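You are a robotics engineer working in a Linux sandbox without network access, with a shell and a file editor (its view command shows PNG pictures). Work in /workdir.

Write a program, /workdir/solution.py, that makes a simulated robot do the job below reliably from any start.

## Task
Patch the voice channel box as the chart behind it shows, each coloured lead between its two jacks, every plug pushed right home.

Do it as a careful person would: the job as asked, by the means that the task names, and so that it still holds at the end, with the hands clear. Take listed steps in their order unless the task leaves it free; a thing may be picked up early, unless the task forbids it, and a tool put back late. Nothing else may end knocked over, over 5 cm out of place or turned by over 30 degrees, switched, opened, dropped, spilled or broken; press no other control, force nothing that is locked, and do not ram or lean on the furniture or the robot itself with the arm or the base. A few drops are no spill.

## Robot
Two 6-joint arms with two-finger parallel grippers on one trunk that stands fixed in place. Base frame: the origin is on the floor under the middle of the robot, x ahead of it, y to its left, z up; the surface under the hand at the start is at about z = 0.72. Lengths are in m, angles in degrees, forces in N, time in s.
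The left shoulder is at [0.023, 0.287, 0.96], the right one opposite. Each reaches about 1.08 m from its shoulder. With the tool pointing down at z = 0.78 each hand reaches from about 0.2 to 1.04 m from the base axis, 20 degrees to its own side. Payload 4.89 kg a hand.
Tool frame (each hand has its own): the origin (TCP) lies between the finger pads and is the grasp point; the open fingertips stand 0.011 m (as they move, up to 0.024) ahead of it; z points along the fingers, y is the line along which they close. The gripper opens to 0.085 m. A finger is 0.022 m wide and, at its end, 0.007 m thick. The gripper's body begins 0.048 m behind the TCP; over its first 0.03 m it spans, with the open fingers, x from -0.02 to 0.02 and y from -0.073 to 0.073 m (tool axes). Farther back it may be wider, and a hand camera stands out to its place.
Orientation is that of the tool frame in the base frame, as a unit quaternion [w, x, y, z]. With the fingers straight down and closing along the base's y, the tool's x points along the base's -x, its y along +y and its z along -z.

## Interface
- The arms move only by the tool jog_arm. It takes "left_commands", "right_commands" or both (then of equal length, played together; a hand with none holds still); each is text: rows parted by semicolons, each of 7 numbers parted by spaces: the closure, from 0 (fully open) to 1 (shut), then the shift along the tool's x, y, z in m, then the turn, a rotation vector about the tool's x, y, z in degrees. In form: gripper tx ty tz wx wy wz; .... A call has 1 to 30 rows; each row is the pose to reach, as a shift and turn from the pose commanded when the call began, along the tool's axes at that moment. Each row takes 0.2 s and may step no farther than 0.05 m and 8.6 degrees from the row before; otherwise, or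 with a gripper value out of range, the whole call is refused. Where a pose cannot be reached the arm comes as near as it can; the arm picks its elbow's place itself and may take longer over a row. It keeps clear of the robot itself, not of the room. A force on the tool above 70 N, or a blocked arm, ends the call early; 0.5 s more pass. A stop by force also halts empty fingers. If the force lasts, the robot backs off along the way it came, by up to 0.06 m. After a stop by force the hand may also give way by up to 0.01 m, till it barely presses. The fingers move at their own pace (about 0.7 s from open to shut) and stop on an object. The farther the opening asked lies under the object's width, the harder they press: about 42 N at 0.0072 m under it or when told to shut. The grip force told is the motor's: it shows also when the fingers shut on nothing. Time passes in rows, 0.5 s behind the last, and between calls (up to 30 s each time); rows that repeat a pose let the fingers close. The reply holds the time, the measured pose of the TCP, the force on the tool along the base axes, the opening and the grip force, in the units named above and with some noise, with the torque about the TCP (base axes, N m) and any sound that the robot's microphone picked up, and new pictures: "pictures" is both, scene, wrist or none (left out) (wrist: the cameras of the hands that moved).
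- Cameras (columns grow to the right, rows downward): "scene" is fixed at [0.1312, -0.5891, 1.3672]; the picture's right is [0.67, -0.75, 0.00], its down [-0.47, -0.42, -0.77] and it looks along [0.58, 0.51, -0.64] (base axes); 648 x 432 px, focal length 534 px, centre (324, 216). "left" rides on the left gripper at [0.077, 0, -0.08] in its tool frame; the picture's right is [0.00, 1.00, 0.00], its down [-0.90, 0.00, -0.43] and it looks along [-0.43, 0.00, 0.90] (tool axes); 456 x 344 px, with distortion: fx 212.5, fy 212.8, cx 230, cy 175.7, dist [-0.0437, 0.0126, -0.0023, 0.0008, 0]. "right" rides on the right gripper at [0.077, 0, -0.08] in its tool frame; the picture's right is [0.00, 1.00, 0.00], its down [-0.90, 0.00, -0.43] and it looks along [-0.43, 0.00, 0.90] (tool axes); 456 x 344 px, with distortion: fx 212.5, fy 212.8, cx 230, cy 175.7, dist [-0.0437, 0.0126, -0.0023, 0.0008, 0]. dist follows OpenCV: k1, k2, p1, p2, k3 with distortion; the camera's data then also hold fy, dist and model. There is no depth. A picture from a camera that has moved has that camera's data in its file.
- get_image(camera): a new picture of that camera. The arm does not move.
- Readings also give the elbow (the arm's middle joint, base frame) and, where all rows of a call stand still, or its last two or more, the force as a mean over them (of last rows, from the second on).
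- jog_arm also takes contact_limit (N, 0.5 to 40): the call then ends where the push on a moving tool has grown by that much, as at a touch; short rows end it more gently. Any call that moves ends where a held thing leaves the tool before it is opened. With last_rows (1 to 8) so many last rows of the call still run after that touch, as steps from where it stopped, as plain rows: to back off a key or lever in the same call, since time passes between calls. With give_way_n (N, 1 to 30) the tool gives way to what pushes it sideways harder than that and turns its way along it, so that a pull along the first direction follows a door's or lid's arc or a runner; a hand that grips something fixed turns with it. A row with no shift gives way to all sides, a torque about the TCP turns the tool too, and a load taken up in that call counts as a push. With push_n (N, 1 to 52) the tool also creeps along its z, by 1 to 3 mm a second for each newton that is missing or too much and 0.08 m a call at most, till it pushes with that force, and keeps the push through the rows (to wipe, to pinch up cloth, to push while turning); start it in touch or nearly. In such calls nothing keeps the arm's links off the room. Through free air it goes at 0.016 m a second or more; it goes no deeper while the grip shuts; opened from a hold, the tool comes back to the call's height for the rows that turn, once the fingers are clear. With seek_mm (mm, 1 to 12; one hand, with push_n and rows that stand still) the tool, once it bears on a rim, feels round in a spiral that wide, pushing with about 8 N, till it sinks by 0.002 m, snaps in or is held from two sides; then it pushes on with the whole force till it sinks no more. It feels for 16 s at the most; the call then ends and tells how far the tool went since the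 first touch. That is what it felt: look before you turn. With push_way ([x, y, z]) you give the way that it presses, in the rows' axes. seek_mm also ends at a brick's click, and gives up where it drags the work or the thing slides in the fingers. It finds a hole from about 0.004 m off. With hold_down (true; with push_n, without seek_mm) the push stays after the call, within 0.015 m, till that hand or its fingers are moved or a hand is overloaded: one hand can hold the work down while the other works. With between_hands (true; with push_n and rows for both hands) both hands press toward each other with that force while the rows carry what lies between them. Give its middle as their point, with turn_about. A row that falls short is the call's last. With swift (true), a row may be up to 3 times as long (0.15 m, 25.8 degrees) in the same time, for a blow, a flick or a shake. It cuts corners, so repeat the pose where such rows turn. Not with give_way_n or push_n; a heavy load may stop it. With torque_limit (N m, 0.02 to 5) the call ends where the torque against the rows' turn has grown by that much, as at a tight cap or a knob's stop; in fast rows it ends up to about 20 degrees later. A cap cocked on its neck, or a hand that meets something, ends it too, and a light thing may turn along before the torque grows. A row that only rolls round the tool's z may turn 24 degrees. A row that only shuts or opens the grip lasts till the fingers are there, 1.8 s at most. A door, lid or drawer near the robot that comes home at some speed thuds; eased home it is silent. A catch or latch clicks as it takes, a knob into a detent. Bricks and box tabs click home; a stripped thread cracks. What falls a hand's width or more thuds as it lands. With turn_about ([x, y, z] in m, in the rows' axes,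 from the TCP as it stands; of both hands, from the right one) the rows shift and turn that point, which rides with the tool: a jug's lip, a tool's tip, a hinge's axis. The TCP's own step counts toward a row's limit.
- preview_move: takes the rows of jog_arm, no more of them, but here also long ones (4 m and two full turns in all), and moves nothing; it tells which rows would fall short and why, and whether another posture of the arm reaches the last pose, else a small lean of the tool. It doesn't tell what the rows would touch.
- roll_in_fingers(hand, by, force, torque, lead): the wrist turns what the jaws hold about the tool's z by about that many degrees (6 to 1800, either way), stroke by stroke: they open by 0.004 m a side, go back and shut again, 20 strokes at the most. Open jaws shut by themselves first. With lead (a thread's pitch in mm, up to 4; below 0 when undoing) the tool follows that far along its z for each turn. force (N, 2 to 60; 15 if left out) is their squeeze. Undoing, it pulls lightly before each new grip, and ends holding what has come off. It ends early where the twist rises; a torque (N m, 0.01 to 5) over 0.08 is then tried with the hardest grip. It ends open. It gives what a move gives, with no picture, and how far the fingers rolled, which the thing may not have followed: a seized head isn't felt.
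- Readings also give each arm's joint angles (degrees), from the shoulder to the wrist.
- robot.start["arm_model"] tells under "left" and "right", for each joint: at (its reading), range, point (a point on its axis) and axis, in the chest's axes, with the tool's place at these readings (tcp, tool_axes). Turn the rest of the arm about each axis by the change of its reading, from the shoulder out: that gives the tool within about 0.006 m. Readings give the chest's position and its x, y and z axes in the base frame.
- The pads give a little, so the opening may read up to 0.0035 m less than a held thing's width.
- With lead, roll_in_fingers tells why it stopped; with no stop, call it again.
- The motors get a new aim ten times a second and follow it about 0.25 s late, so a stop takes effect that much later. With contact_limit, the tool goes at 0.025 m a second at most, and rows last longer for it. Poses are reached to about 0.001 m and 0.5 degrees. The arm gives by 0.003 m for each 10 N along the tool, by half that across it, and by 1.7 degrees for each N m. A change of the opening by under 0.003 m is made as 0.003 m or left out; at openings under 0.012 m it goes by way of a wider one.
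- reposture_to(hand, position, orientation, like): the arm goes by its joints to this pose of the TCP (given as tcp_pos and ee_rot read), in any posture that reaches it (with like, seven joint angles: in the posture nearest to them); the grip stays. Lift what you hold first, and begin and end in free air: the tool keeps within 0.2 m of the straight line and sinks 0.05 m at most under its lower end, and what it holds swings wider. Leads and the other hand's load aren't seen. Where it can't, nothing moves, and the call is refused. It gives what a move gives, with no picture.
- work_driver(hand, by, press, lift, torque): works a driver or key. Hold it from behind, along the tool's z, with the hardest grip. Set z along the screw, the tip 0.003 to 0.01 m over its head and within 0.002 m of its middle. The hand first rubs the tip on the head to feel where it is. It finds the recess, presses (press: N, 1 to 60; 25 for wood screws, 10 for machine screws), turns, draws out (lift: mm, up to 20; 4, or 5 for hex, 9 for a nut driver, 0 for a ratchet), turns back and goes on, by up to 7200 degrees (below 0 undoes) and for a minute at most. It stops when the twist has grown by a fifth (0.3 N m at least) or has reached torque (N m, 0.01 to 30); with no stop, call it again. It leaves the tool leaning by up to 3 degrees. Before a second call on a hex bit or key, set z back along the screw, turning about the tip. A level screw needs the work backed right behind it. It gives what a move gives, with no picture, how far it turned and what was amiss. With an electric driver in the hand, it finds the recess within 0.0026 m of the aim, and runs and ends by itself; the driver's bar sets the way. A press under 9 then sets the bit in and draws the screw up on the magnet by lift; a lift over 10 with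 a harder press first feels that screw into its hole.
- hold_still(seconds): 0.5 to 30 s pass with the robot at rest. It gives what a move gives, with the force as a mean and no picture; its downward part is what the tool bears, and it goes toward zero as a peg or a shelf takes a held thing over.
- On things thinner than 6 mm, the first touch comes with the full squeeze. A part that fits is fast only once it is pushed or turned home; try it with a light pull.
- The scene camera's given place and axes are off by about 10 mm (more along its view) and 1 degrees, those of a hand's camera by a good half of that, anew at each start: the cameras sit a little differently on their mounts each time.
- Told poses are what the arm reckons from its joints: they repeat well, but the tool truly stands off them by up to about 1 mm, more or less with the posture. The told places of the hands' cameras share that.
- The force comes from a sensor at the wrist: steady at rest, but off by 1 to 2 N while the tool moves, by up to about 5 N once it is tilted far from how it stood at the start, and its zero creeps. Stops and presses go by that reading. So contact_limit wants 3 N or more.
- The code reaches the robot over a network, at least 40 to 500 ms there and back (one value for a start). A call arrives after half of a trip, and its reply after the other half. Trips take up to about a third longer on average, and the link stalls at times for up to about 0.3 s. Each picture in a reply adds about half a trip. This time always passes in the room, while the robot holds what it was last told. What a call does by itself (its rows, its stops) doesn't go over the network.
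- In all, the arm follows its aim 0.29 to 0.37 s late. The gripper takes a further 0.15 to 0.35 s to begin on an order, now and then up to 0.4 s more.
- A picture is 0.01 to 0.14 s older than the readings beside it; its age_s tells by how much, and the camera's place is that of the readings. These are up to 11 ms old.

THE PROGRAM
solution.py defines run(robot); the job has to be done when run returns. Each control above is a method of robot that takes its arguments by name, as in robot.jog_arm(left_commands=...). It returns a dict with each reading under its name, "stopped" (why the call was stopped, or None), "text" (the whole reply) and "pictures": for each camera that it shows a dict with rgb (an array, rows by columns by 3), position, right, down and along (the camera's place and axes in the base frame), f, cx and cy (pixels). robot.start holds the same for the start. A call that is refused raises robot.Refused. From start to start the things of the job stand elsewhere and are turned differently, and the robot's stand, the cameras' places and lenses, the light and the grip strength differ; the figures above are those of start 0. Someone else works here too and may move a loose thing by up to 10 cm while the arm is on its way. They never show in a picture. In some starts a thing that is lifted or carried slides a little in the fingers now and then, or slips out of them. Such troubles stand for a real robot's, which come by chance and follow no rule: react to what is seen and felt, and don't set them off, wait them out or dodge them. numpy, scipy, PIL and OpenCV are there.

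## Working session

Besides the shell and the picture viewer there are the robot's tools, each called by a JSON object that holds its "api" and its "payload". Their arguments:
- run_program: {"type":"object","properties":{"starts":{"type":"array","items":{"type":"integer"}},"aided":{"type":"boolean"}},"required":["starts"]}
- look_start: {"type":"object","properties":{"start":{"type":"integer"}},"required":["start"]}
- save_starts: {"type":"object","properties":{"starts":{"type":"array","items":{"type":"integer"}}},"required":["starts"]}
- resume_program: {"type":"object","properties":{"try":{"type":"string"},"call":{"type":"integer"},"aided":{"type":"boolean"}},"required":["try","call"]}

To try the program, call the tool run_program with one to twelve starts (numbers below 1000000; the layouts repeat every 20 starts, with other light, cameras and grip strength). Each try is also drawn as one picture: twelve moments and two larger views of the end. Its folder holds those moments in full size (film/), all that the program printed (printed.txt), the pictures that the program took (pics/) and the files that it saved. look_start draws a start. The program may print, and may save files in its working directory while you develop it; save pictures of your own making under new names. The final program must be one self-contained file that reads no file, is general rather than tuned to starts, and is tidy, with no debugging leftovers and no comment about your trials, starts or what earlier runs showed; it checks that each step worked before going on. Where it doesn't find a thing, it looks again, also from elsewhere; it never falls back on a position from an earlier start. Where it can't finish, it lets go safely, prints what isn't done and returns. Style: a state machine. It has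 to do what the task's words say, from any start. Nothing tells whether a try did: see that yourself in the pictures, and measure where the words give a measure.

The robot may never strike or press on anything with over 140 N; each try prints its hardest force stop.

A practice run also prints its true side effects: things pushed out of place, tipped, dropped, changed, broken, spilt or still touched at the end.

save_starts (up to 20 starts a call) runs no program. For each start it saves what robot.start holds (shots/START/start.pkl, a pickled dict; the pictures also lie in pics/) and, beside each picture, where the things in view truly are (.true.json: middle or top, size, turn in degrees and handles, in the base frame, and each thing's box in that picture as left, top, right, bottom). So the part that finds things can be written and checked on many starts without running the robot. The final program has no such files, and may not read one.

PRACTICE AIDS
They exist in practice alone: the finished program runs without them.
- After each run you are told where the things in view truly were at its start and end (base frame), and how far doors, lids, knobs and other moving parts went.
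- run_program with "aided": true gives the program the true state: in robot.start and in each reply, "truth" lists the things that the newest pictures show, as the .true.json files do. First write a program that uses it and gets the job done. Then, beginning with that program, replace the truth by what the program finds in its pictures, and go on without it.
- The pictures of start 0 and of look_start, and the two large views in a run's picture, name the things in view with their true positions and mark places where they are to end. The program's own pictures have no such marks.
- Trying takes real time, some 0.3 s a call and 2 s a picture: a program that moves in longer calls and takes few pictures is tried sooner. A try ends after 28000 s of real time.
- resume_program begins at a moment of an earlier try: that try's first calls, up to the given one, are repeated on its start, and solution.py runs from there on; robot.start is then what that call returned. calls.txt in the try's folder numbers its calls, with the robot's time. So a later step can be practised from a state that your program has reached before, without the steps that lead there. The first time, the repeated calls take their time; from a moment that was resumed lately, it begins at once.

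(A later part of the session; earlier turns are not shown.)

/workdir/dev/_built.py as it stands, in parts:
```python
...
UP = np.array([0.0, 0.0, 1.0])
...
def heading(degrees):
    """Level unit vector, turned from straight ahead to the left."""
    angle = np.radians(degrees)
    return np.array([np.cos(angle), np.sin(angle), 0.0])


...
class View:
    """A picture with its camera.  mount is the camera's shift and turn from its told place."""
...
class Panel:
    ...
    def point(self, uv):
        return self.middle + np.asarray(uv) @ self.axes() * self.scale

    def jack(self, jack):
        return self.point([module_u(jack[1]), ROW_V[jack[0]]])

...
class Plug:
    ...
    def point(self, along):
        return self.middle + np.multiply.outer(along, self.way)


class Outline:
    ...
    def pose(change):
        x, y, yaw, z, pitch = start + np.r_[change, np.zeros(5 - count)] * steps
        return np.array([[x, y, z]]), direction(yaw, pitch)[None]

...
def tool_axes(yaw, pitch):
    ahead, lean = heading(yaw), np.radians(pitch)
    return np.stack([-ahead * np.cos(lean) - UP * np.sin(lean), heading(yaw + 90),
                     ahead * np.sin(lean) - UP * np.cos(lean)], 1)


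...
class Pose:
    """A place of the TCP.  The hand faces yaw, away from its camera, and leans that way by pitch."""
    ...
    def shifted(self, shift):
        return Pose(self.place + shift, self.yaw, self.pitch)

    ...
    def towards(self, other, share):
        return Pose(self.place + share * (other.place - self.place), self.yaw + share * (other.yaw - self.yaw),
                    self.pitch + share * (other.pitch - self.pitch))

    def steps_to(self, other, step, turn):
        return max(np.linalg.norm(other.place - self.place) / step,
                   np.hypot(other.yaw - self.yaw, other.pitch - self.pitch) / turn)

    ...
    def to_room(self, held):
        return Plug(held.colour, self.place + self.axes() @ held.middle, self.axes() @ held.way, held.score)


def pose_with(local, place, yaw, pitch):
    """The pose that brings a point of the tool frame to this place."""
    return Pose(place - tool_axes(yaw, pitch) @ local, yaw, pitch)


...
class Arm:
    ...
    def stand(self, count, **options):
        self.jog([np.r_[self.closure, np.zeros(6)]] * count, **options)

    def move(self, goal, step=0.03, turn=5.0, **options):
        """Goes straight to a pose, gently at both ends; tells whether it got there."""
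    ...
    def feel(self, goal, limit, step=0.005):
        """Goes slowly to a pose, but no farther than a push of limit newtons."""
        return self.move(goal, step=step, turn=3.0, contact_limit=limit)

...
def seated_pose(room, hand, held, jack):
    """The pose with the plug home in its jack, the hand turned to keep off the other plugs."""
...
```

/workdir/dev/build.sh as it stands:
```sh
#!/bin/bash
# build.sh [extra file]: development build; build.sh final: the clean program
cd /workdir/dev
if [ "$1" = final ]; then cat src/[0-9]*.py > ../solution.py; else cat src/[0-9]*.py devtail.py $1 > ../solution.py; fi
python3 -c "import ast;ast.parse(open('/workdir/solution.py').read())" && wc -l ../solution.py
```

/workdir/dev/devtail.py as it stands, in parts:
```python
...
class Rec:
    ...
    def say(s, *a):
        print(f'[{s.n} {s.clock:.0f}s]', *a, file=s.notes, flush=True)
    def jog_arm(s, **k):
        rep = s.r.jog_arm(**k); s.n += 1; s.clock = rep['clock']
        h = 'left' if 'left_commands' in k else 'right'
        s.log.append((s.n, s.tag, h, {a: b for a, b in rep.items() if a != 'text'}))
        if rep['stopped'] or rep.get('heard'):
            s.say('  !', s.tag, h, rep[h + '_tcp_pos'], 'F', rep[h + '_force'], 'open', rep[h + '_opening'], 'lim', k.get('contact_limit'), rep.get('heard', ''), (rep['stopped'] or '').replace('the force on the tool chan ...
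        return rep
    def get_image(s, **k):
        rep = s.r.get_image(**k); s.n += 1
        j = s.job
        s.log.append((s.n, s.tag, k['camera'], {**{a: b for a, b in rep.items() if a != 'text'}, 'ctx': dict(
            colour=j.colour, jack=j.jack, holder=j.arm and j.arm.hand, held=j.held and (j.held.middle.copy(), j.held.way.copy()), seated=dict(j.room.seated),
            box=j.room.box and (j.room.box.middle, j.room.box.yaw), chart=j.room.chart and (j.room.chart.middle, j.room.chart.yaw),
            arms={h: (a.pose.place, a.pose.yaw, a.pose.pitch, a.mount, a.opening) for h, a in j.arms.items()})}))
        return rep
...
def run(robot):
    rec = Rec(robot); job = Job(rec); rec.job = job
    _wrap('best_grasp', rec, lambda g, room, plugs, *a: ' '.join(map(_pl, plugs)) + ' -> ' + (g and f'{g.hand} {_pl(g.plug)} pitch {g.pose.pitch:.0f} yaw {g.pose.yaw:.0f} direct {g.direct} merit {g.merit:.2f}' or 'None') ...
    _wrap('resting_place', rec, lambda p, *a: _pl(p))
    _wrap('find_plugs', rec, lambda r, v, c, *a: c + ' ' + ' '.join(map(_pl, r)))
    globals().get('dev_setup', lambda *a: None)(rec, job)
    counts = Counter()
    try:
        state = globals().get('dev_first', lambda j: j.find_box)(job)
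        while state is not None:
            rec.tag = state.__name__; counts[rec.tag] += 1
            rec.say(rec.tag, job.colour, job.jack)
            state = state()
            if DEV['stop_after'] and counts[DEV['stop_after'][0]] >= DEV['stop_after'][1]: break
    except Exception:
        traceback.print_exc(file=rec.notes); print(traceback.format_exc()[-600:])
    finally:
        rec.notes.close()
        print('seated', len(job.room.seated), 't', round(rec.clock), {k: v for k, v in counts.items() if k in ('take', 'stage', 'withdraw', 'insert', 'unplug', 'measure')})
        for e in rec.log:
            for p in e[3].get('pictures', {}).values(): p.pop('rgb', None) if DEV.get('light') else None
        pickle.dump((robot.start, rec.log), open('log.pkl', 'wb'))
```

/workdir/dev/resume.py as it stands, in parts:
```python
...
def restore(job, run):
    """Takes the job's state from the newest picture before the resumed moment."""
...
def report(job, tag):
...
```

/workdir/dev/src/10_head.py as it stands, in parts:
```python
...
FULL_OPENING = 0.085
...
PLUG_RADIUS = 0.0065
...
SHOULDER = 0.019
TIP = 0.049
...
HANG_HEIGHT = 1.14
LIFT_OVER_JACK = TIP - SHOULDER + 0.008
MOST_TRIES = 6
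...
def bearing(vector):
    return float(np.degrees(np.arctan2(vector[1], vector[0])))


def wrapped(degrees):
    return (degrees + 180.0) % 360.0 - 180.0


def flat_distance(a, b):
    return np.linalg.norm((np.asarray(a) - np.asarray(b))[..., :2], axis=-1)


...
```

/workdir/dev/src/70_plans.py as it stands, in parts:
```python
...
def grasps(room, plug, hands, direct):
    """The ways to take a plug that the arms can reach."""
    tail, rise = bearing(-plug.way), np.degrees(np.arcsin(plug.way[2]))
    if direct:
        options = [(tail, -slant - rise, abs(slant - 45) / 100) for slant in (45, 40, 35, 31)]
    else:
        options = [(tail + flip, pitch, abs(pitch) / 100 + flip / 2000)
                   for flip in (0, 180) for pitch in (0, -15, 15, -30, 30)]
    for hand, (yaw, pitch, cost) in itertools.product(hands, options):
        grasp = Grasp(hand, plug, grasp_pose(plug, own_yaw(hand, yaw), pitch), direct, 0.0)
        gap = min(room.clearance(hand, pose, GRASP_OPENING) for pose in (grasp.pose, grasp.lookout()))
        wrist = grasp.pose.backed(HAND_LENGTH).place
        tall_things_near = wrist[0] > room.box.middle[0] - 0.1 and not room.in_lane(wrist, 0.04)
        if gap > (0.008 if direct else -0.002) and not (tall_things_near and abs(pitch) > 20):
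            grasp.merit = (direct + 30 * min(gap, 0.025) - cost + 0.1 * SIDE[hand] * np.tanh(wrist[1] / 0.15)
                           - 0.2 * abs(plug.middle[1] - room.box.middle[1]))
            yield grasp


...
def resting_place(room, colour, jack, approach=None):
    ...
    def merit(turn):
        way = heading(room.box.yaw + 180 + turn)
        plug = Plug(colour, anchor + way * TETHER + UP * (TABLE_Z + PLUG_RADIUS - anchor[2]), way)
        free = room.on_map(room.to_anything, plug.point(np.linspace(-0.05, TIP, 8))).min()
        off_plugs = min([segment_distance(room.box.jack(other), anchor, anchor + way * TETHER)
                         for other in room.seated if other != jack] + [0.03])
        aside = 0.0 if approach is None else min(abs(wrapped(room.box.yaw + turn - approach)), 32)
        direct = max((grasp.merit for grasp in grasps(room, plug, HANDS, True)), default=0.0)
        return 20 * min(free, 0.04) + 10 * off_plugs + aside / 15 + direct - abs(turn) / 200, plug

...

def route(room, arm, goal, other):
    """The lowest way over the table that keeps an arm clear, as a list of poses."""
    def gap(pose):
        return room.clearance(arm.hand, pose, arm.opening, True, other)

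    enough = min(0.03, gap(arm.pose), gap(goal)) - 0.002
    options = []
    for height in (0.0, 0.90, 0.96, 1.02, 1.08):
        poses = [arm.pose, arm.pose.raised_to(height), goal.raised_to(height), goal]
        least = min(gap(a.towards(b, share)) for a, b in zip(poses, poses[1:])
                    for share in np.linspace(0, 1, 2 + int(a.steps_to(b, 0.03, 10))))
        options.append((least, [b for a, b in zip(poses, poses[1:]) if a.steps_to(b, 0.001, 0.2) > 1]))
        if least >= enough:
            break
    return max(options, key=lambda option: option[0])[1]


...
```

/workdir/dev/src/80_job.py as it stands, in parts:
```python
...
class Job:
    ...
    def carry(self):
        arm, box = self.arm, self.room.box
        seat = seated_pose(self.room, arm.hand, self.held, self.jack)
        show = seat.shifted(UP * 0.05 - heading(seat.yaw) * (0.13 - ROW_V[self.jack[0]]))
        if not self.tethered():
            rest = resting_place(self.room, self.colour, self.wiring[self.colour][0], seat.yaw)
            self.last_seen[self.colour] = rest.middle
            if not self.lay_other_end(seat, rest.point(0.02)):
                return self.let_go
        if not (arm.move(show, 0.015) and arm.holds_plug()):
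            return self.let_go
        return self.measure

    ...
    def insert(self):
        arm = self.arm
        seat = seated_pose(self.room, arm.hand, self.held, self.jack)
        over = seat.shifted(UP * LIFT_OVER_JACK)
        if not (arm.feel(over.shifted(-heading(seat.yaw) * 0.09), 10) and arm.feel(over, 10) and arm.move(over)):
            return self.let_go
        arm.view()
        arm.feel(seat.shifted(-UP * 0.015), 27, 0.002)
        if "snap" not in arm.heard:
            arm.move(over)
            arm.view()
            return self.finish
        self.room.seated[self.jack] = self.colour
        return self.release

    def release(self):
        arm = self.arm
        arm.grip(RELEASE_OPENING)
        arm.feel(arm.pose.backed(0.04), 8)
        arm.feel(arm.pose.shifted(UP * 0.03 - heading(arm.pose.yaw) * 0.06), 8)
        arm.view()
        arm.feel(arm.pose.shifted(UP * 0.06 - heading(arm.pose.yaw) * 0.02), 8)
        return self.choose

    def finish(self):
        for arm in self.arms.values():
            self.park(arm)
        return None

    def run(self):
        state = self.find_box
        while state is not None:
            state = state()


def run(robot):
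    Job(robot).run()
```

```bash
cd /workdir/dev; cat resume.py - > x2.py <<'E'
def dev_first(job):
    restore(job, 7); arm = job.arm
    seat = seated_pose(job.room, arm.hand, job.held, job.jack); f = heading(seat.yaw)
    arm.robot.say = lambda *a: None
    for off in (-2, 0, 1, 2, 3, 4, 5, 6, 7, 8, 10):
        top = seat.shifted(UP*0.034 + f*off*1e-3)
        arm.move(top)
        arm.feel(top.shifted(-UP*0.014), 5, 0.001); arm.stand(2); report(job, f'poke{off}')
        arm.move(arm.pose.shifted(UP*0.005))
E
./build.sh x2.py
```

```text
1240 ../solution.py
```

{"api": "resume_program", "payload": {"try": "007_start18", "call": 63, "aided": true}}

```text
start 18: the program ran to its end; ended at 224 s after 44 calls; force stops 0; side effects: jumper blue a is still touched; picture: runs/013_start18/film.png
truly, at the start (base frame, m): red jumper lead middle [0.588, 0.215, 0.723]; red jumper plug middle [0.484, 0.163, 0.727], turned -72.0 degrees; red jumper plug middle [0.473, 0.198, 0.727], turned -72.0 degrees; yellow jumper lead middle [0.723, -0.372, 0.723]; yellow jumper plug middle [0.627, -0.307, 0.727], turned -116.0 degrees; yellow jumper plug middle [0.61, -0.339, 0.727], turned -116.0 degrees; white jumper lead middle [0.597, 0.324, 0.723]; white jumper plug middle [0.492, 0.273, 0.727], turned -73.0 degrees; white jumper plug middle [0.481, 0.308, 0.727], turned -73.0 degrees; blue jumper lead middle [0.638, -0.13, 0.723]; blue jumper plug middle [0.528, -0.095, 0.727], turned -77.0 degrees; blue jumper plug middle [0.536, -0.13, 0.727], turned -77.0 degrees; low diffuser block middle [0.585, 0.425, 0.747], turned -87.0 degrees; low diffuser block middle [0.66, 0.425, 0.747], turned -88.0 degrees; tall diffuser block middle [0.735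, 0.425, 0.772], turned -94.0 degrees; medium diffuser block middle [0.66, 0.5, 0.76], turned -87.0 degrees
truly, at the end (base frame, m): red jumper lead middle [0.588, 0.215, 0.723]; red jumper plug middle [0.484, 0.163, 0.727], turned -72.0 degrees; red jumper plug middle [0.473, 0.198, 0.727], turned -72.0 degrees; yellow jumper lead middle [0.723, -0.372, 0.723]; yellow jumper plug middle [0.627, -0.307, 0.727], turned -116.0 degrees; yellow jumper plug middle [0.61, -0.339, 0.727], turned -116.0 degrees; white jumper lead middle [0.597, 0.324, 0.723]; white jumper plug middle [0.492, 0.273, 0.727], turned -73.0 degrees; white jumper plug middle [0.481, 0.308, 0.727], turned -73.0 degrees; blue jumper lead middle [0.708, -0.098, 0.79]; blue jumper plug middle [0.739, -0.006, 0.806], turned -84.0 degrees; voice channel box middle [0.727, 0.014, 0.743], turned -84.0 degrees; voice chain chart middle [0.934, 0.023, 0.853], turned -91.0 degrees; low diffuser block middle [0.585, 0.425, 0.747], turned -87.0 degrees; short diffuser block middle [0.585, 0.5, 0.735], turned -94.0 degrees; medium diffuser block middle [0.66, 0.5, 0.76], turned -87.0 degrees
seated 0 t 224 {}
```

```bash
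cd /workdir/runs; for d in $(ls | tail -1); do echo == $d; cut -c1-250 $d/notes.txt | grep -v dict_keys; done
```

```text
== 013_start18
poke-2   t160 tip  -2.2   0.0   1.4 pitch 44.9 F   1.2  -1.0   0.7 M  0.12 op 13.3 true c -3.2 35.3 tilt 4   []
poke0    t166 tip  -0.2   0.9   1.5 pitch 44.9 F   0.8  -1.1   0.8 M  0.10 op 13.3 true c -1.1 35.3 tilt 5   []
poke1    t172 tip   0.8   0.2   1.1 pitch 45.0 F   1.8  -1.0   1.2 M  0.16 op 13.3 true c -0.3 35.3 tilt 4   []
poke2    t178 tip   2.9   0.5  -0.4 pitch 45.3 F   2.5  -0.8   0.9 M -0.00 op 13.3 true c 1.8 34.3 tilt 4   []
poke3    t185 tip   3.2   0.2  -7.9 pitch 45.0 F   0.9  -0.8   0.6 M  0.12 op 13.3 true c 2.8 26.3 tilt 4   []
poke4    t193 tip   3.7  -0.2  -7.8 pitch 45.2 F  -0.1  -1.3   3.6 M  0.06 op 13.3 true c 2.8 26.3 tilt 4   []
poke5    t199 tip   5.5   0.4  -0.2 pitch 45.0 F   0.8  -0.9  -0.4 M  0.11 op 13.3 true c 3.8 34.3 tilt 5   []
poke6    t205 tip   5.3   0.2  -1.6 pitch 44.6 F   0.5  -0.7  -0.2 M  0.05 op 13.3 true c 3.8 33.3 tilt 6   []
poke7    t211 tip   7.4  -0.1   0.1 pitch 45.0 F  -0.7  -0.8   0.6 M  0.21 op 13.3 true c 5.8 34.3 tilt 6   []
poke8    t217 tip   7.4  -0.6   0.6 pitch 44.5 F   0.6  -0.7   0.1 M  0.18 op 13.3 true c 6.7 35.3 tilt 7   []
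poke10   t222 tip   9.8   0.2   1.1 pitch 45.0 F   0.8  -0.8   0.6 M  0.11 op 13.3 true c 7.8 35.3 tilt 6   []
```

```bash
cd /workdir/dev; cat > src/60_arm.py <<'E'
# ---------------------------------------------------------------- moving an arm

class Arm:
    """One arm with its latest readings, its camera's mount and the pose that it was last told."""

    def __init__(self, robot, hand):
        self.robot = robot
        self.hand = hand
        self.mount = np.zeros(6)
        self.closure = 0.0
        self.pose = Pose(np.zeros(3), 0.0, 0.0)
        self.take(robot.start)
        self.told_place, self.told_turn = self.pose.place, self.turn

    def take(self, reply):
        w, x, y, z = reply[f"{self.hand}_ee_rot"]
        self.turn = Rotation.from_quat([x, y, z, w])
        axes = self.turn.as_matrix()
        yaw = self.pose.yaw + wrapped(bearing(axes[:, 1]) - 90 - self.pose.yaw)
        pitch = np.degrees(np.arctan2(-axes[2, 0], -axes[2, 2]))
        self.pose = Pose(np.array(reply[f"{self.hand}_tcp_pos"], float), yaw, pitch)
        self.opening = reply[f"{self.hand}_opening"]
        self.stopped = reply["stopped"]
        self.heard = str(reply.get("heard", ""))

    def jog(self, places, turns, **options):
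        """Sends poses as rows, which count from the told pose; tells whether the last one was reached."""
        back = self.told_turn.inv()
        rows = np.c_[np.full(len(places), self.closure), back.apply(places - self.told_place),
                     (back * turns).as_rotvec(degrees=True)]
        text = ";".join(" ".join(f"{value:.5f}" for value in row) for row in rows)
        self.take(self.robot.jog_arm(**{f"{self.hand}_commands": text}, **options))
        run, miss = places[-1] - self.told_place, self.pose.place - places[-1]
        turn_miss = (turns[-1].inv() * self.turn).as_rotvec()
        arrived = not self.stopped and np.linalg.norm(miss) < 0.006 and np.linalg.norm(turn_miss) < 0.05
        if arrived:
            trust = np.interp(np.linalg.norm(run), [0.0, 0.2], [0.15, 0.6])
            self.told_place = places[-1] + trust * miss
            self.told_turn = turns[-1] * Rotation.from_rotvec(trust * turn_miss)
        elif "row's line" in (self.stopped or "") and np.linalg.norm(rows[-1, 4:]) < 1:
            self.told_place, self.told_turn = places[-1] + run * (miss @ run) / max(run @ run, 1e-12), turns[-1]
        else:
            self.told_place, self.told_turn = self.pose.place, self.turn
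        return arrived

    def stand(self, count):
        self.jog(np.tile(self.told_place, (count, 1)), Rotation.concatenate([self.told_turn] * count))

    def move(self, goal, step=0.03, turn=5.0, **options):
        """Goes straight to a pose, gently at both ends; tells whether it got there."""
        start = Pose(self.told_place, self.pose.yaw, self.pose.pitch)
        count = int(start.steps_to(goal, step, turn)) + 1
        shares = np.arange(1, count + 1) / count
        if "contact_limit" not in options and count <= 28:
            shares = shares ** 2 * (3 - 2 * shares)
        for part in np.array_split(shares, (count + 27) // 28):
            poses = [start.towards(goal, share) for share in np.r_[part, part[-1], part[-1]]]
            if not self.jog(np.array([pose.place for pose in poses]),
                            Rotation.from_matrix([pose.axes() for pose in poses]), **options):
                return False
        return True

    def feel(self, goal, limit, step=0.005):
        """Goes slowly to a pose, but no farther than a push of limit newtons."""
        return self.move(goal, step=step, turn=3.0, contact_limit=limit)

    def grip(self, opening):
        self.closure = float(np.clip(1 - opening / FULL_OPENING, 0.0, 1.0))
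        self.stand(3)

    def holds_plug(self):
        return self.closure == 1.0 and abs(self.opening - 2 * PLUG_RADIUS) < 0.0018

    def view(self):
        return View(self.robot.get_image(camera=self.hand)["pictures"][self.hand], self.mount)


E
python3 - <<'E'
s=open('src/70_plans.py').read()
s=s.replace('''def route(''','''class MouthSearch:
    """The odds of where a jack's mouth lies from where the pin is expected, learnt from light touches.

    A plug turns in the fingers far more easily than it moves across them, so most of the doubt
    lies ahead of the hand and behind it.  A touch near the mouth sinks into its bevel.
    """
    AHEAD, ASIDE, LEVEL = np.meshgrid(np.arange(-0.012, 0.020, 0.0005), np.arange(-0.004, 0.0041, 0.0005),
                                      np.arange(-0.006, 0.0061, 0.0005), indexing="ij")

    def __init__(self):
        self.odds = ((4 * bell(self.AHEAD - 0.0005, 0.001) + bell(self.AHEAD - 0.003, 0.005))
                     * (bell(self.ASIDE, 0.0007) + 0.03) * (bell(self.LEVEL, 0.0012) + 0.05))

    def best(self):
        chance = ndimage.gaussian_filter(self.odds.sum(2), 1.6)
        at = np.unravel_index(np.argmax(chance), chance.shape) + (0,)
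        return self.AHEAD[at], self.ASIDE[at]

    def missed(self, ahead, aside, sunk):
        off = np.hypot(self.AHEAD - ahead, self.ASIDE - aside)
        bevel = np.interp(off, [0.001, 0.002, 0.003, 0.004], [0.003, 0.002, 0.0006, 0.0])
        self.odds *= (bell(sunk - self.LEVEL - bevel, 0.0008) + 0.02) * np.interp(off, [0.0008, 0.002], [0.05, 1.0])
        self.odds = ndimage.gaussian_filter1d(self.odds, 1.0, axis=0) / self.odds.sum()


def route(''')
s=s.replace("approach)), 32)","approach)), 42)").replace("aside / 15","aside / 20")
s=s.replace("(45, 40, 35, 31)","(45, 40, 35)")
open('src/70_plans.py','w').write(s)
s=open('src/10_head.py').read()
s=s.replace('''def flat_distance''','''def bell(value, width):
    return np.exp(-0.5 * (value / width) ** 2)


def flat_distance''').replace("LIFT_OVER_JACK = TIP - SHOULDER + 0.008","PIN = TIP - SHOULDER\nLIFT_OVER_JACK = PIN + 0.008")
open('src/10_head.py','w').write(s)
s=open('src/80_job.py').read()
a=s.index("        if not (arm.move(show, 0.015)"); b=s.index("    def release")
s=s[:a]+'''        over = seat.shifted(UP * LIFT_OVER_JACK)
        if not (arm.move(show, 0.015) and arm.holds_plug()):
            return self.let_go
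        arm.view()
        if not (arm.feel(over.shifted(-heading(seat.yaw) * 0.08), 10) and arm.feel(over, 10) and arm.holds_plug()):
            return self.let_go
        self.seat = seat
        arm.view()
        return self.enter

    def enter(self):
        arm, seat = self.arm, self.seat
        search = MouthSearch()
        for _ in range(14):
            ahead, aside = search.best()
            above = seat.shifted(UP * (PIN + 0.004) + heading(seat.yaw) * ahead + heading(seat.yaw + 90) * aside)
            arm.move(above)
            arm.feel(above.shifted(-UP * 0.013), 9, 0.001)
            if not arm.holds_plug():
                return self.let_go
            sunk = seat.place[2] + PIN - arm.pose.place[2]
            if sunk > 0.0065:
                break
            search.missed(ahead, aside, sunk)
            arm.move(above)
        else:
            arm.view()
            return self.finish
        lean = np.degrees((arm.pose.place - seat.place) @ heading(seat.yaw) / TIP)
        tip = self.held.point(TIP)
        self.held.way = tool_axes(0.0, seat.pitch + lean).T @ -UP
        tip = arm.pose.to_room(self.held).point(TIP)
        arm.move(pose_with(self.held.point(TIP), tip, seat.yaw, seat.pitch + lean), turn=2.0)
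        return self.push

    def push(self):
        arm = self.arm
        arm.feel(Pose(arm.told_place - UP * 0.04, self.seat.yaw, arm.pose.pitch), 27, 0.002)
        if "snap" not in arm.heard:
            arm.view()
            return self.finish
        self.room.seated[self.jack] = self.colour
        return self.release

'''+s[b:]
s=s.replace("        tip = self.held.point(TIP)\n        self.held.way","        self.held.way")
open('src/80_job.py','w').write(s)
s=open('devtail.py').read()
s=s.replace("if rep['stopped'] or rep.get('heard'):","if (rep['stopped'] or rep.get('heard')) and not (s.tag in ('take', 'stage', 'enter') and k.get('contact_limit') in (4, 9) and 'as much' in (rep['stopped'] or '') and not rep.get('heard')):")
s=s.replace("    globals().get('dev_setup'","""    _m = MouthSearch.missed
    def missed(self, *a):
        rec.say('    missed', np.round(np.array(a) * 1e3, 1), _true(rec, job)); _m(self, *a)
    MouthSearch.missed = missed
    globals().get('dev_setup'""")
s=s.replace("def run(robot):","""def _true(rec, job):
    r = [e[3] for e in rec.log if 'clock' in e[3]][-1] if rec.log else {}
    T = [t for t in r.get('truth', []) if t['name'] == f'{job.colour} jumper plug']
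    if not T or job.jack is None or job.arm is None: return ''
    j = job.room.box.jack(job.jack); t = min(T, key=lambda t: np.linalg.norm(t['centre'] - j)); d = (t['centre'] - j) * 1e3
    return f"true {d @ heading(job.arm.pose.yaw):.1f} {d @ heading(job.arm.pose.yaw + 90):.1f} {d[2]:.1f} tilt {t['tilt']} pitch {job.arm.pose.pitch:.0f}"
def run(robot):""")
s=s.replace("            rec.say(rec.tag, job.colour, job.jack)","            if rec.tag != 'choose': rec.say(rec.tag, job.colour, job.jack, _true(rec, job) if rec.tag in ('enter', 'push', 'release', 'finish') else '')")
s=s.replace("('take', 'stage', 'withdraw', 'insert', 'unplug', 'measure')","('take', 'stage', 'let_go', 'enter', 'unplug', 'push')")
open('devtail.py','w').write(s)
E
./build.sh
```

```text
1270 ../solution.py
```

{"api": "run_program", "payload": {"starts": [0,18,5,1], "aided": true}}

```text
start 0: the program ran to its end; ended at 503 s after 208 calls; force stops 0; side effects: jumper white b is still touched; picture: runs/014_start0/film.png
truly, at the start (base frame, m): red jumper lead middle [0.598, 0.035, 0.723]; red jumper plug middle [0.481, 0.042, 0.727], turned -120.0 degrees; red jumper plug middle [0.498, 0.073, 0.727], turned -120.0 degrees; yellow jumper lead middle [0.602, -0.305, 0.723]; yellow jumper plug middle [0.491, -0.329, 0.727], turned -62.0 degrees; yellow jumper plug middle [0.508, -0.36, 0.727], turned -62.0 degrees; white jumper lead middle [0.772, 0.152, 0.723]; white jumper plug middle [0.657, 0.134, 0.727], turned -90.0 degrees; white jumper plug middle [0.657, 0.17, 0.727], turned -90.0 degrees; blue jumper lead middle [0.717, -0.383, 0.723]; blue jumper plug middle [0.605, -0.35, 0.727], turned -98.0 degrees; blue jumper plug middle [0.6, -0.386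, 0.727], turned -98.0 degrees; low diffuser block middle [0.585, 0.275, 0.747], turned -87.0 degrees; low diffuser block middle [0.66, 0.275, 0.747], turned -88.0 degrees; tall diffuser block middle [0.735, 0.275, 0.772], turned -94.0 degrees; medium diffuser block middle [0.66, 0.35, 0.76], turned -87.0 degrees
truly, at the end (base frame, m): red jumper lead middle [0.598, 0.035, 0.723]; red jumper plug middle [0.481, 0.042, 0.727], turned -119.0 degrees; red jumper plug middle [0.498, 0.073, 0.727], turned -120.0 degrees; yellow jumper lead middle [0.496, -0.355, 0.723]; yellow jumper plug middle [0.379, -0.345, 0.727], turned -72.0 degrees; yellow jumper plug middle [0.397, -0.396, 0.727], turned -75.0 degrees; white jumper lead middle [0.485, -0.339, 0.941]; white jumper plug middle [0.548, -0.262, 0.772], turned -137.0 degrees; white jumper plug middle [0.388, -0.416, 1.045], turned 90.0 degrees; blue jumper lead middle [0.561, -0.293, 0.826]; blue jumper plug middle [0.491, -0.272, 0.772], turned 11.0 degrees; blue jumper plug middle [0.572, -0.227, 0.772], turned -124.0 degrees; hinge post middle [0.451, -0.627, 0.741], turned -90.0 degrees; low diffuser block middle [0.585, 0.275, 0.747], turned -87.0 degrees; voice channel box middle [0.581, -0.208, 0.744], turned -124.0 degrees; china door knob middle [0.37, -0.7, 0.733], turned -90.0 degrees
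seated 3 t 503 {'take': 5, 'stage': 1, 'let_go': 1, 'enter': 4, 'push': 4}

start 18: the program ran to its end; ended at 906 s after 375 calls; force stops 0; side effects: none; picture: runs/014_start18/film.png
truly, at the start (base frame, m): red jumper lead middle [0.588, 0.215, 0.723]; red jumper plug middle [0.484, 0.163, 0.727], turned -72.0 degrees; red jumper plug middle [0.473, 0.198, 0.727], turned -72.0 degrees; yellow jumper lead middle [0.723, -0.372, 0.723]; yellow jumper plug middle [0.627, -0.307, 0.727], turned -116.0 degrees; yellow jumper plug middle [0.61, -0.339, 0.727], turned -116.0 degrees; white jumper lead middle [0.597, 0.324, 0.723]; white jumper plug middle [0.492, 0.273, 0.727], turned -73.0 degrees; white jumper plug middle [0.481, 0.308, 0.727], turned -73.0 degrees; blue jumper lead middle [0.638, -0.13, 0.723]; blue jumper plug middle [0.528, -0.095, 0.727], turned -77.0 degrees; blue jumper plug middle [0.536, -0.13, 0.727], turned -77.0 degrees; low diffuser block middle [0.585, 0.425, 0.747], turned -87.0 degrees; low diffuser block middle [0.66, 0.425, 0.747], turned -88.0 degrees; tall diffuser block middle [0.735, 0.425, 0.772], turned -94.0 degrees; medium diffuser block middle [0.66, 0.5, 0.76], turned -87.0 degrees
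truly, at the end (base frame, m): red jumper lead middle [0.703, 0.101, 0.804]; red jumper plug middle [0.719, 0.116, 0.772], turned -84.0 degrees; red jumper plug middle [0.686, 0.03, 0.772], turned -132.0 degrees; yellow jumper lead middle [0.712, -0.006, 0.804]; yellow jumper plug middle [0.694, -0.052, 0.772], turned 94.0 degrees; yellow jumper plug middle [0.727, 0.034, 0.772], turned -99.0 degrees; white jumper lead middle [0.721, -0.051, 0.805]; white jumper plug middle [0.736, -0.047, 0.772], turned -98.0 degrees; white jumper plug middle [0.69, -0.011, 0.772], turned 51.0 degrees; blue jumper lead middle [0.762, -0.087, 0.829]; blue jumper plug middle [0.732, -0.007, 0.772], turned -84.0 degrees; blue jumper plug middle [0.698, -0.092, 0.772], turned -85.0 degrees; hinge post middle [0.451, -0.477, 0.741], turned -90.0 degrees; china door knob middle [0.37, -0.55, 0.733], turned -90.0 degrees; low diffuser block middle [0.585, 0.425, 0.747], turned -87.0 degrees; short diffuser block middle [0.585, 0.5, 0.735], turned -94.0 degrees
seated 8 t 906 {'take': 10, 'enter': 8, 'push': 8, 'stage': 2, 'let_go': 2}

start 5: the program ran to its end; ended at 470 s after 171 calls; force stops 0; side effects: jumper white a is still touched; picture: runs/014_start5/film.png
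truly, at the start (base frame, m): red jumper lead middle [0.661, 0.218, 0.723]; red jumper plug middle [0.572, 0.155, 0.727], turned -51.0 degrees; red jumper plug middle [0.549, 0.183, 0.727], turned -51.0 degrees; yellow jumper lead middle [0.814, -0.395, 0.723]; yellow jumper plug middle [0.702, -0.365, 0.727], turned -96.0 degrees; yellow jumper plug middle [0.698, -0.401, 0.727], turned -96.0 degrees; white jumper lead middle [0.812, 0.297, 0.723]; white jumper plug middle [0.704, 0.256, 0.727], turned -78.0 degrees; white jumper plug middle [0.696, 0.291, 0.727], turned -78.0 degrees; blue jumper lead middle [0.624, -0.158, 0.724]; blue jumper plug middle [0.537, -0.101, 0.727], turned -75.0 degrees; blue jumper plug middle [0.546, -0.135, 0.727], turned -75.0 degrees; tall diffuser block middle [0.785, 0.375, 0.772], turned -94.0 degrees; low diffuser block middle [0.71, 0.375, 0.747], turned -88.0 degrees; low diffuser block middle [0.635, 0.375, 0.747], turned -87.0 degrees; medium diffuser block middle [0.71, 0.45, 0.76], turned -87.0 degrees
truly, at the end (base frame, m): red jumper lead middle [0.661, 0.218, 0.723]; red jumper plug middle [0.572, 0.155, 0.727], turned -51.0 degrees; red jumper plug middle [0.549, 0.182, 0.727], turned -51.0 degrees; yellow jumper lead middle [0.814, -0.395, 0.723]; yellow jumper plug middle [0.702, -0.365, 0.727], turned -96.0 degrees; yellow jumper plug middle [0.698, -0.401, 0.727], turned -96.0 degrees; white jumper lead middle [0.448, -0.418, 0.95]; white jumper plug middle [0.397, -0.418, 1.042], turned -90.0 degrees; white jumper plug middle [0.455, -0.4, 0.76], turned 93.0 degrees; blue jumper lead middle [0.665, -0.193, 0.811]; blue jumper plug middle [0.685, -0.104, 0.772], turned -109.0 degrees; blue jumper plug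 middle [0.618, -0.168, 0.772], turned -112.0 degrees; hinge post middle [0.501, -0.527, 0.741], turned -90.0 degrees; china door knob middle [0.42, -0.6, 0.733], turned -90.0 degrees; low diffuser block middle [0.635, 0.375, 0.747], turned -87.0 degrees; short diffuser block middle [0.635, 0.45, 0.735], turned -94.0 degrees
seated 2 t 470 {'take': 4, 'enter': 3, 'push': 3, 'stage': 1, 'let_go': 1}

start 1: the program ran to its end; ended at 234 s after 104 calls; force stops 0; side effects: jumper blue b is still touched; picture: runs/014_start1/film.png
truly, at the start (base frame, m): red jumper lead middle [0.692, 0.177, 0.723]; red jumper plug middle [0.574, 0.188, 0.727], turned -115.0 degrees; red jumper plug middle [0.59, 0.221, 0.727], turned -115.0 degrees; yellow jumper lead middle [0.668, -0.225, 0.723]; yellow jumper plug middle [0.561, -0.178, 0.727], turned -105.0 degrees; yellow jumper plug middle [0.552, -0.213, 0.727], turned -105.0 degrees; white jumper lead middle [0.875, 0.243, 0.723]; white jumper plug middle [0.769, 0.29, 0.727], turned -123.0 degrees; white jumper plug middle [0.789, 0.32, 0.727], turned -123.0 degrees; blue jumper lead middle [0.633, -0.118, 0.723]; blue jumper plug middle [0.527, -0.074, 0.727], turned -80.0 degrees; blue jumper plug middle [0.533, -0.109, 0.727], turned -80.0 degrees; low diffuser block middle [0.635, 0.425, 0.747], turned -87.0 degrees; low diffuser block middle [0.71, 0.425, 0.747], turned -88.0 degrees; tall diffuser block middle [0.785, 0.425, 0.772], turned -94.0 degrees; medium diffuser block middle [0.71, 0.5, 0.76], turned -87.0 degrees
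truly, at the end (base frame, m): red jumper lead middle [0.692, 0.177, 0.723]; red jumper plug middle [0.574, 0.188, 0.727], turned -115.0 degrees; red jumper plug middle [0.59, 0.221, 0.727], turned -115.0 degrees; yellow jumper lead middle [0.665, -0.23, 0.723]; yellow jumper plug middle [0.558, -0.183, 0.727], turned -109.0 degrees; yellow jumper plug middle [0.552, -0.213, 0.727], turned -107.0 degrees; white jumper lead middle [0.875, 0.243, 0.723]; white jumper plug middle [0.769, 0.29, 0.727], turned -123.0 degrees; white jumper plug middle [0.789, 0.32, 0.727], turned -123.0 degrees; blue jumper lead middle [0.433, -0.445, 0.934]; blue jumper plug middle [0.444, -0.422, 0.751], turned 75.0 degrees; blue jumper plug middle [0.392, -0.42, 1.053], turned -90.0 degrees; hinge post middle [0.501, -0.477, 0.741], turned -90.0 degrees; china door knob middle [0.42, -0.55, 0.733], turned -90.0 degrees; frame thumb nut middle [0.42, -0.615, 0.727], turned -90.0 degrees; low diffuser block middle [0.635, 0.425, 0.747], turned -87.0 degrees
seated 0 t 234 {'take': 1, 'enter': 1}
```

```bash
cd /workdir/runs; for s in 0 5 1 18; do echo == $s; grep -v "find_plugs\|choose\|resting\| locate\|best_gr\| take \| carry\|withdraw\|find_box\|calibrate\|read_chart\|survey\|snap" 014_start$s/notes.txt | cut -c1-170; done
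```

```text
== 0
[49 110s] stage blue ('OUT', 3) 
[57 142s] let_go blue ('OUT', 3) 
[88 216s] enter blue ('OUT', 3) true -0.1 -1.3 43.9 tilt 1 pitch 45
[91 223s] push blue ('OUT', 3) true -0.3 -0.3 26.9 tilt 0 pitch 46
[92 227s] release blue ('OUT', 3) true 0.7 -0.1 5.9 tilt 0 pitch 47
[120 288s] enter blue ('IN', 5) true 0.7 -0.2 42.9 tilt 0 pitch 56
[123 295s] push blue ('IN', 5) true -0.2 -0.4 25.9 tilt 1 pitch 56
[124 300s] release blue ('IN', 5) true 0.7 -0.2 5.9 tilt 0 pitch 57
[160 396s] enter white ('OUT', 4) true -1.9 -0.1 44.9 tilt 5 pitch 55
[162 400s]     missed [0.5 0.  1.2] true -0.6 -0.7 34.9 tilt 5 pitch 55
[166 409s] push white ('OUT', 4) true 0.4 -0.3 26.9 tilt 0 pitch 59
[167 414s] release white ('OUT', 4) true 0.4 -0.3 5.9 tilt 1 pitch 61
[196 478s] enter white ('IN', 3) true -1.7 0.5 43.9 tilt 6 pitch 55
[198 482s]     missed [0.5 0.  1.9] true -1.5 -0.4 33.9 tilt 6 pitch 55
[201 488s]     missed [2.5 0.  1.1] true 1.4 0.3 34.9 tilt 6 pitch 55
[205 496s] push white ('IN', 3) true -1.5 -0.4 26.9 tilt 4 pitch 53
[206 498s]   ! push right [0.5878, -0.1386, 0.812] F [1.3, -0.9, -1.0] open 0.0145 lim 27  stopped in row 10 (right hand): contact
[207 498s] finish white ('IN', 3) true -0.5 -0.2 22.9 tilt 3 pitch 54
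== 5
[60 163s] enter blue ('OUT', 3) true -0.3 -0.8 43.1 tilt 1 pitch 55
[63 172s] push blue ('OUT', 3) true 0.5 0.4 27.1 tilt 1 pitch 56
[64 176s] release blue ('OUT', 3) true 0.5 0.4 7.1 tilt 0 pitch 58
[92 246s] enter blue ('IN', 5) true -0.6 -0.3 43.1 tilt 1 pitch 55
[95 254s] push blue ('IN', 5) true -0.8 0.7 26.1 tilt 1 pitch 55
[96 259s] release blue ('IN', 5) true 0.4 -0.1 7.1 tilt 1 pitch 57
[120 318s] stage white ('OUT', 4) 
[128 353s] let_go white ('OUT', 4) 
[159 441s] enter white ('OUT', 4) true 2.8 -1.1 40.1 tilt 1 pitch 45
[161 445s]     missed [ 0.5  0.  -2.5] true 2.4 -0.2 36.1 tilt 1 pitch 45
[164 451s]     missed [ 5.   0.  -3.3] true 7.8 -0.1 36.1 tilt 1 pitch 45
[168 460s] push white ('OUT', 4) true 2.0 0.8 26.1 tilt 2 pitch 41
[169 464s]   ! push right [0.6937, -0.089, 0.8024] F [-0.9, 0.8, 4.0] open 0.0133 lim 27  stopped in row 17 (right hand): contact
[170 464s] finish white ('OUT', 4) true 1.1 0.4 10.1 tilt 1 pitch 42
== 1
[60 143s] enter blue ('OUT', 3) true -4.7 0.3 43.7 tilt 22 pitch 45
[62 148s]     missed [0.5 0.  3.2] true -4.7 0.3 33.7 tilt 23 pitch 46
[65 154s]     missed [2.  0.  3.6] true -2.7 0.0 33.7 tilt 24 pitch 46
[68 160s]     missed [ 0.5 -0.5  3.9] true -4.9 -0.7 32.7 tilt 24 pitch 46
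[71 166s]     missed [0.5 1.  3.8] true -4.6 1.3 32.7 tilt 25 pitch 46
[74 172s]     missed [6.5 0.  4.1] true 1.2 -0.5 32.7 tilt 25 pitch 46
[77 178s]     missed [10.   0.   4.2] true 4.3 0.0 32.7 tilt 25 pitch 46
[80 184s]     missed [-4.   0.   4.1] true -9.8 -0.0 32.7 tilt 26 pitch 46
[83 191s]     missed [13.5  0.   4.6] true 8.4 0.4 32.7 tilt 26 pitch 46
[86 197s]     missed [-7.5  0.   4.6] true -12.8 0.4 32.7 tilt 26 pitch 46
[89 203s]     missed [ 0.5 -4.   4.5] true -5.3 -3.7 32.7 tilt 26 pitch 46
[92 209s]     missed [1.  4.  4.8] true -5.2 4.4 32.7 tilt 26 pitch 46
[95 216s]     missed [4.5 4.  4.9] true -2.2 4.0 32.7 tilt 26 pitch 46
[98 222s]     missed [ 4.5 -4.   4.7] true -1.4 -4.2 32.7 tilt 27 pitch 46
[101 228s]     missed [-2.5  4.   5.2] true -9.2 4.0 32.7 tilt 27 pitch 46
[103 229s] finish blue ('OUT', 3) true -9.2 4.0 40.7 tilt 28 pitch 45
== 18
[60 143s] enter blue ('OUT', 3) true -0.2 -0.5 41.4 tilt 0 pitch 45
[63 150s] push blue ('OUT', 3) true 0.8 -0.6 26.4 tilt 0 pitch 45
[64 154s] release blue ('OUT', 3) true 0.8 -0.6 5.4 tilt 0 pitch 47
[92 214s] enter blue ('IN', 5) true -1.0 -0.5 42.4 tilt 4 pitch 55
[95 220s] push blue ('IN', 5) true 0.1 0.3 26.4 tilt 0 pitch 56
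[96 225s] release blue ('IN', 5) true 0.1 0.3 6.4 tilt 1 pitch 58
[120 275s] stage white ('OUT', 4) 
[128 306s] let_go white ('OUT', 4) 
[160 385s] enter white ('OUT', 4) true -0.5 0.2 44.4 tilt 4 pitch 45
[163 391s] push white ('OUT', 4) true -1.4 0.0 27.4 tilt 4 pitch 45
[164 396s] release white ('OUT', 4) true 0.5 0.3 6.4 tilt 0 pitch 46
[192 456s] enter white ('IN', 3) true -0.4 -0.2 44.4 tilt 1 pitch 45
[195 463s] push white ('IN', 3) true 0.6 -0.3 27.4 tilt 1 pitch 45
[196 467s] release white ('IN', 3) true 0.6 -0.3 6.4 tilt 0 pitch 46
[219 515s] stage yellow ('OUT', 2) 
[227 546s] let_go yellow ('OUT', 2) 
[261 635s] enter yellow ('OUT', 2) true 0.1 -0.3 43.4 tilt 1 pitch 45
[264 642s] push yellow ('OUT', 2) true 0.1 -0.3 27.4 tilt 0 pitch 45
[265 647s] release yellow ('OUT', 2) true 0.1 -0.3 6.4 tilt 0 pitch 46
[295 715s] enter yellow ('IN', 4) true 0.3 -0.5 43.4 tilt 1 pitch 45
[298 721s] push yellow ('IN', 4) true 0.3 -0.5 27.4 tilt 0 pitch 45
[299 726s] release yellow ('IN', 4) true 0.3 -0.5 6.4 tilt 0 pitch 46
[333 809s] enter red ('OUT', 0) true 0.5 -0.9 43.4 tilt 1 pitch 45
[336 816s] push red ('OUT', 0) true 0.6 0.1 26.4 tilt 0 pitch 46
[337 820s] release red ('OUT', 0) true 0.6 0.1 6.4 tilt 0 pitch 47
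[365 878s] enter red ('IN', 2) true 0.8 -0.1 43.4 tilt 1 pitch 55
[368 885s] push red ('IN', 2) true 0.8 -0.1 26.4 tilt 0 pitch 55
[369 889s] release red ('IN', 2) true 0.8 -0.1 6.4 tilt 0 pitch 56
[374 902s] finish red ('IN', 2) true 0.8 -0.1 6.4 tilt 0 pitch 55
```

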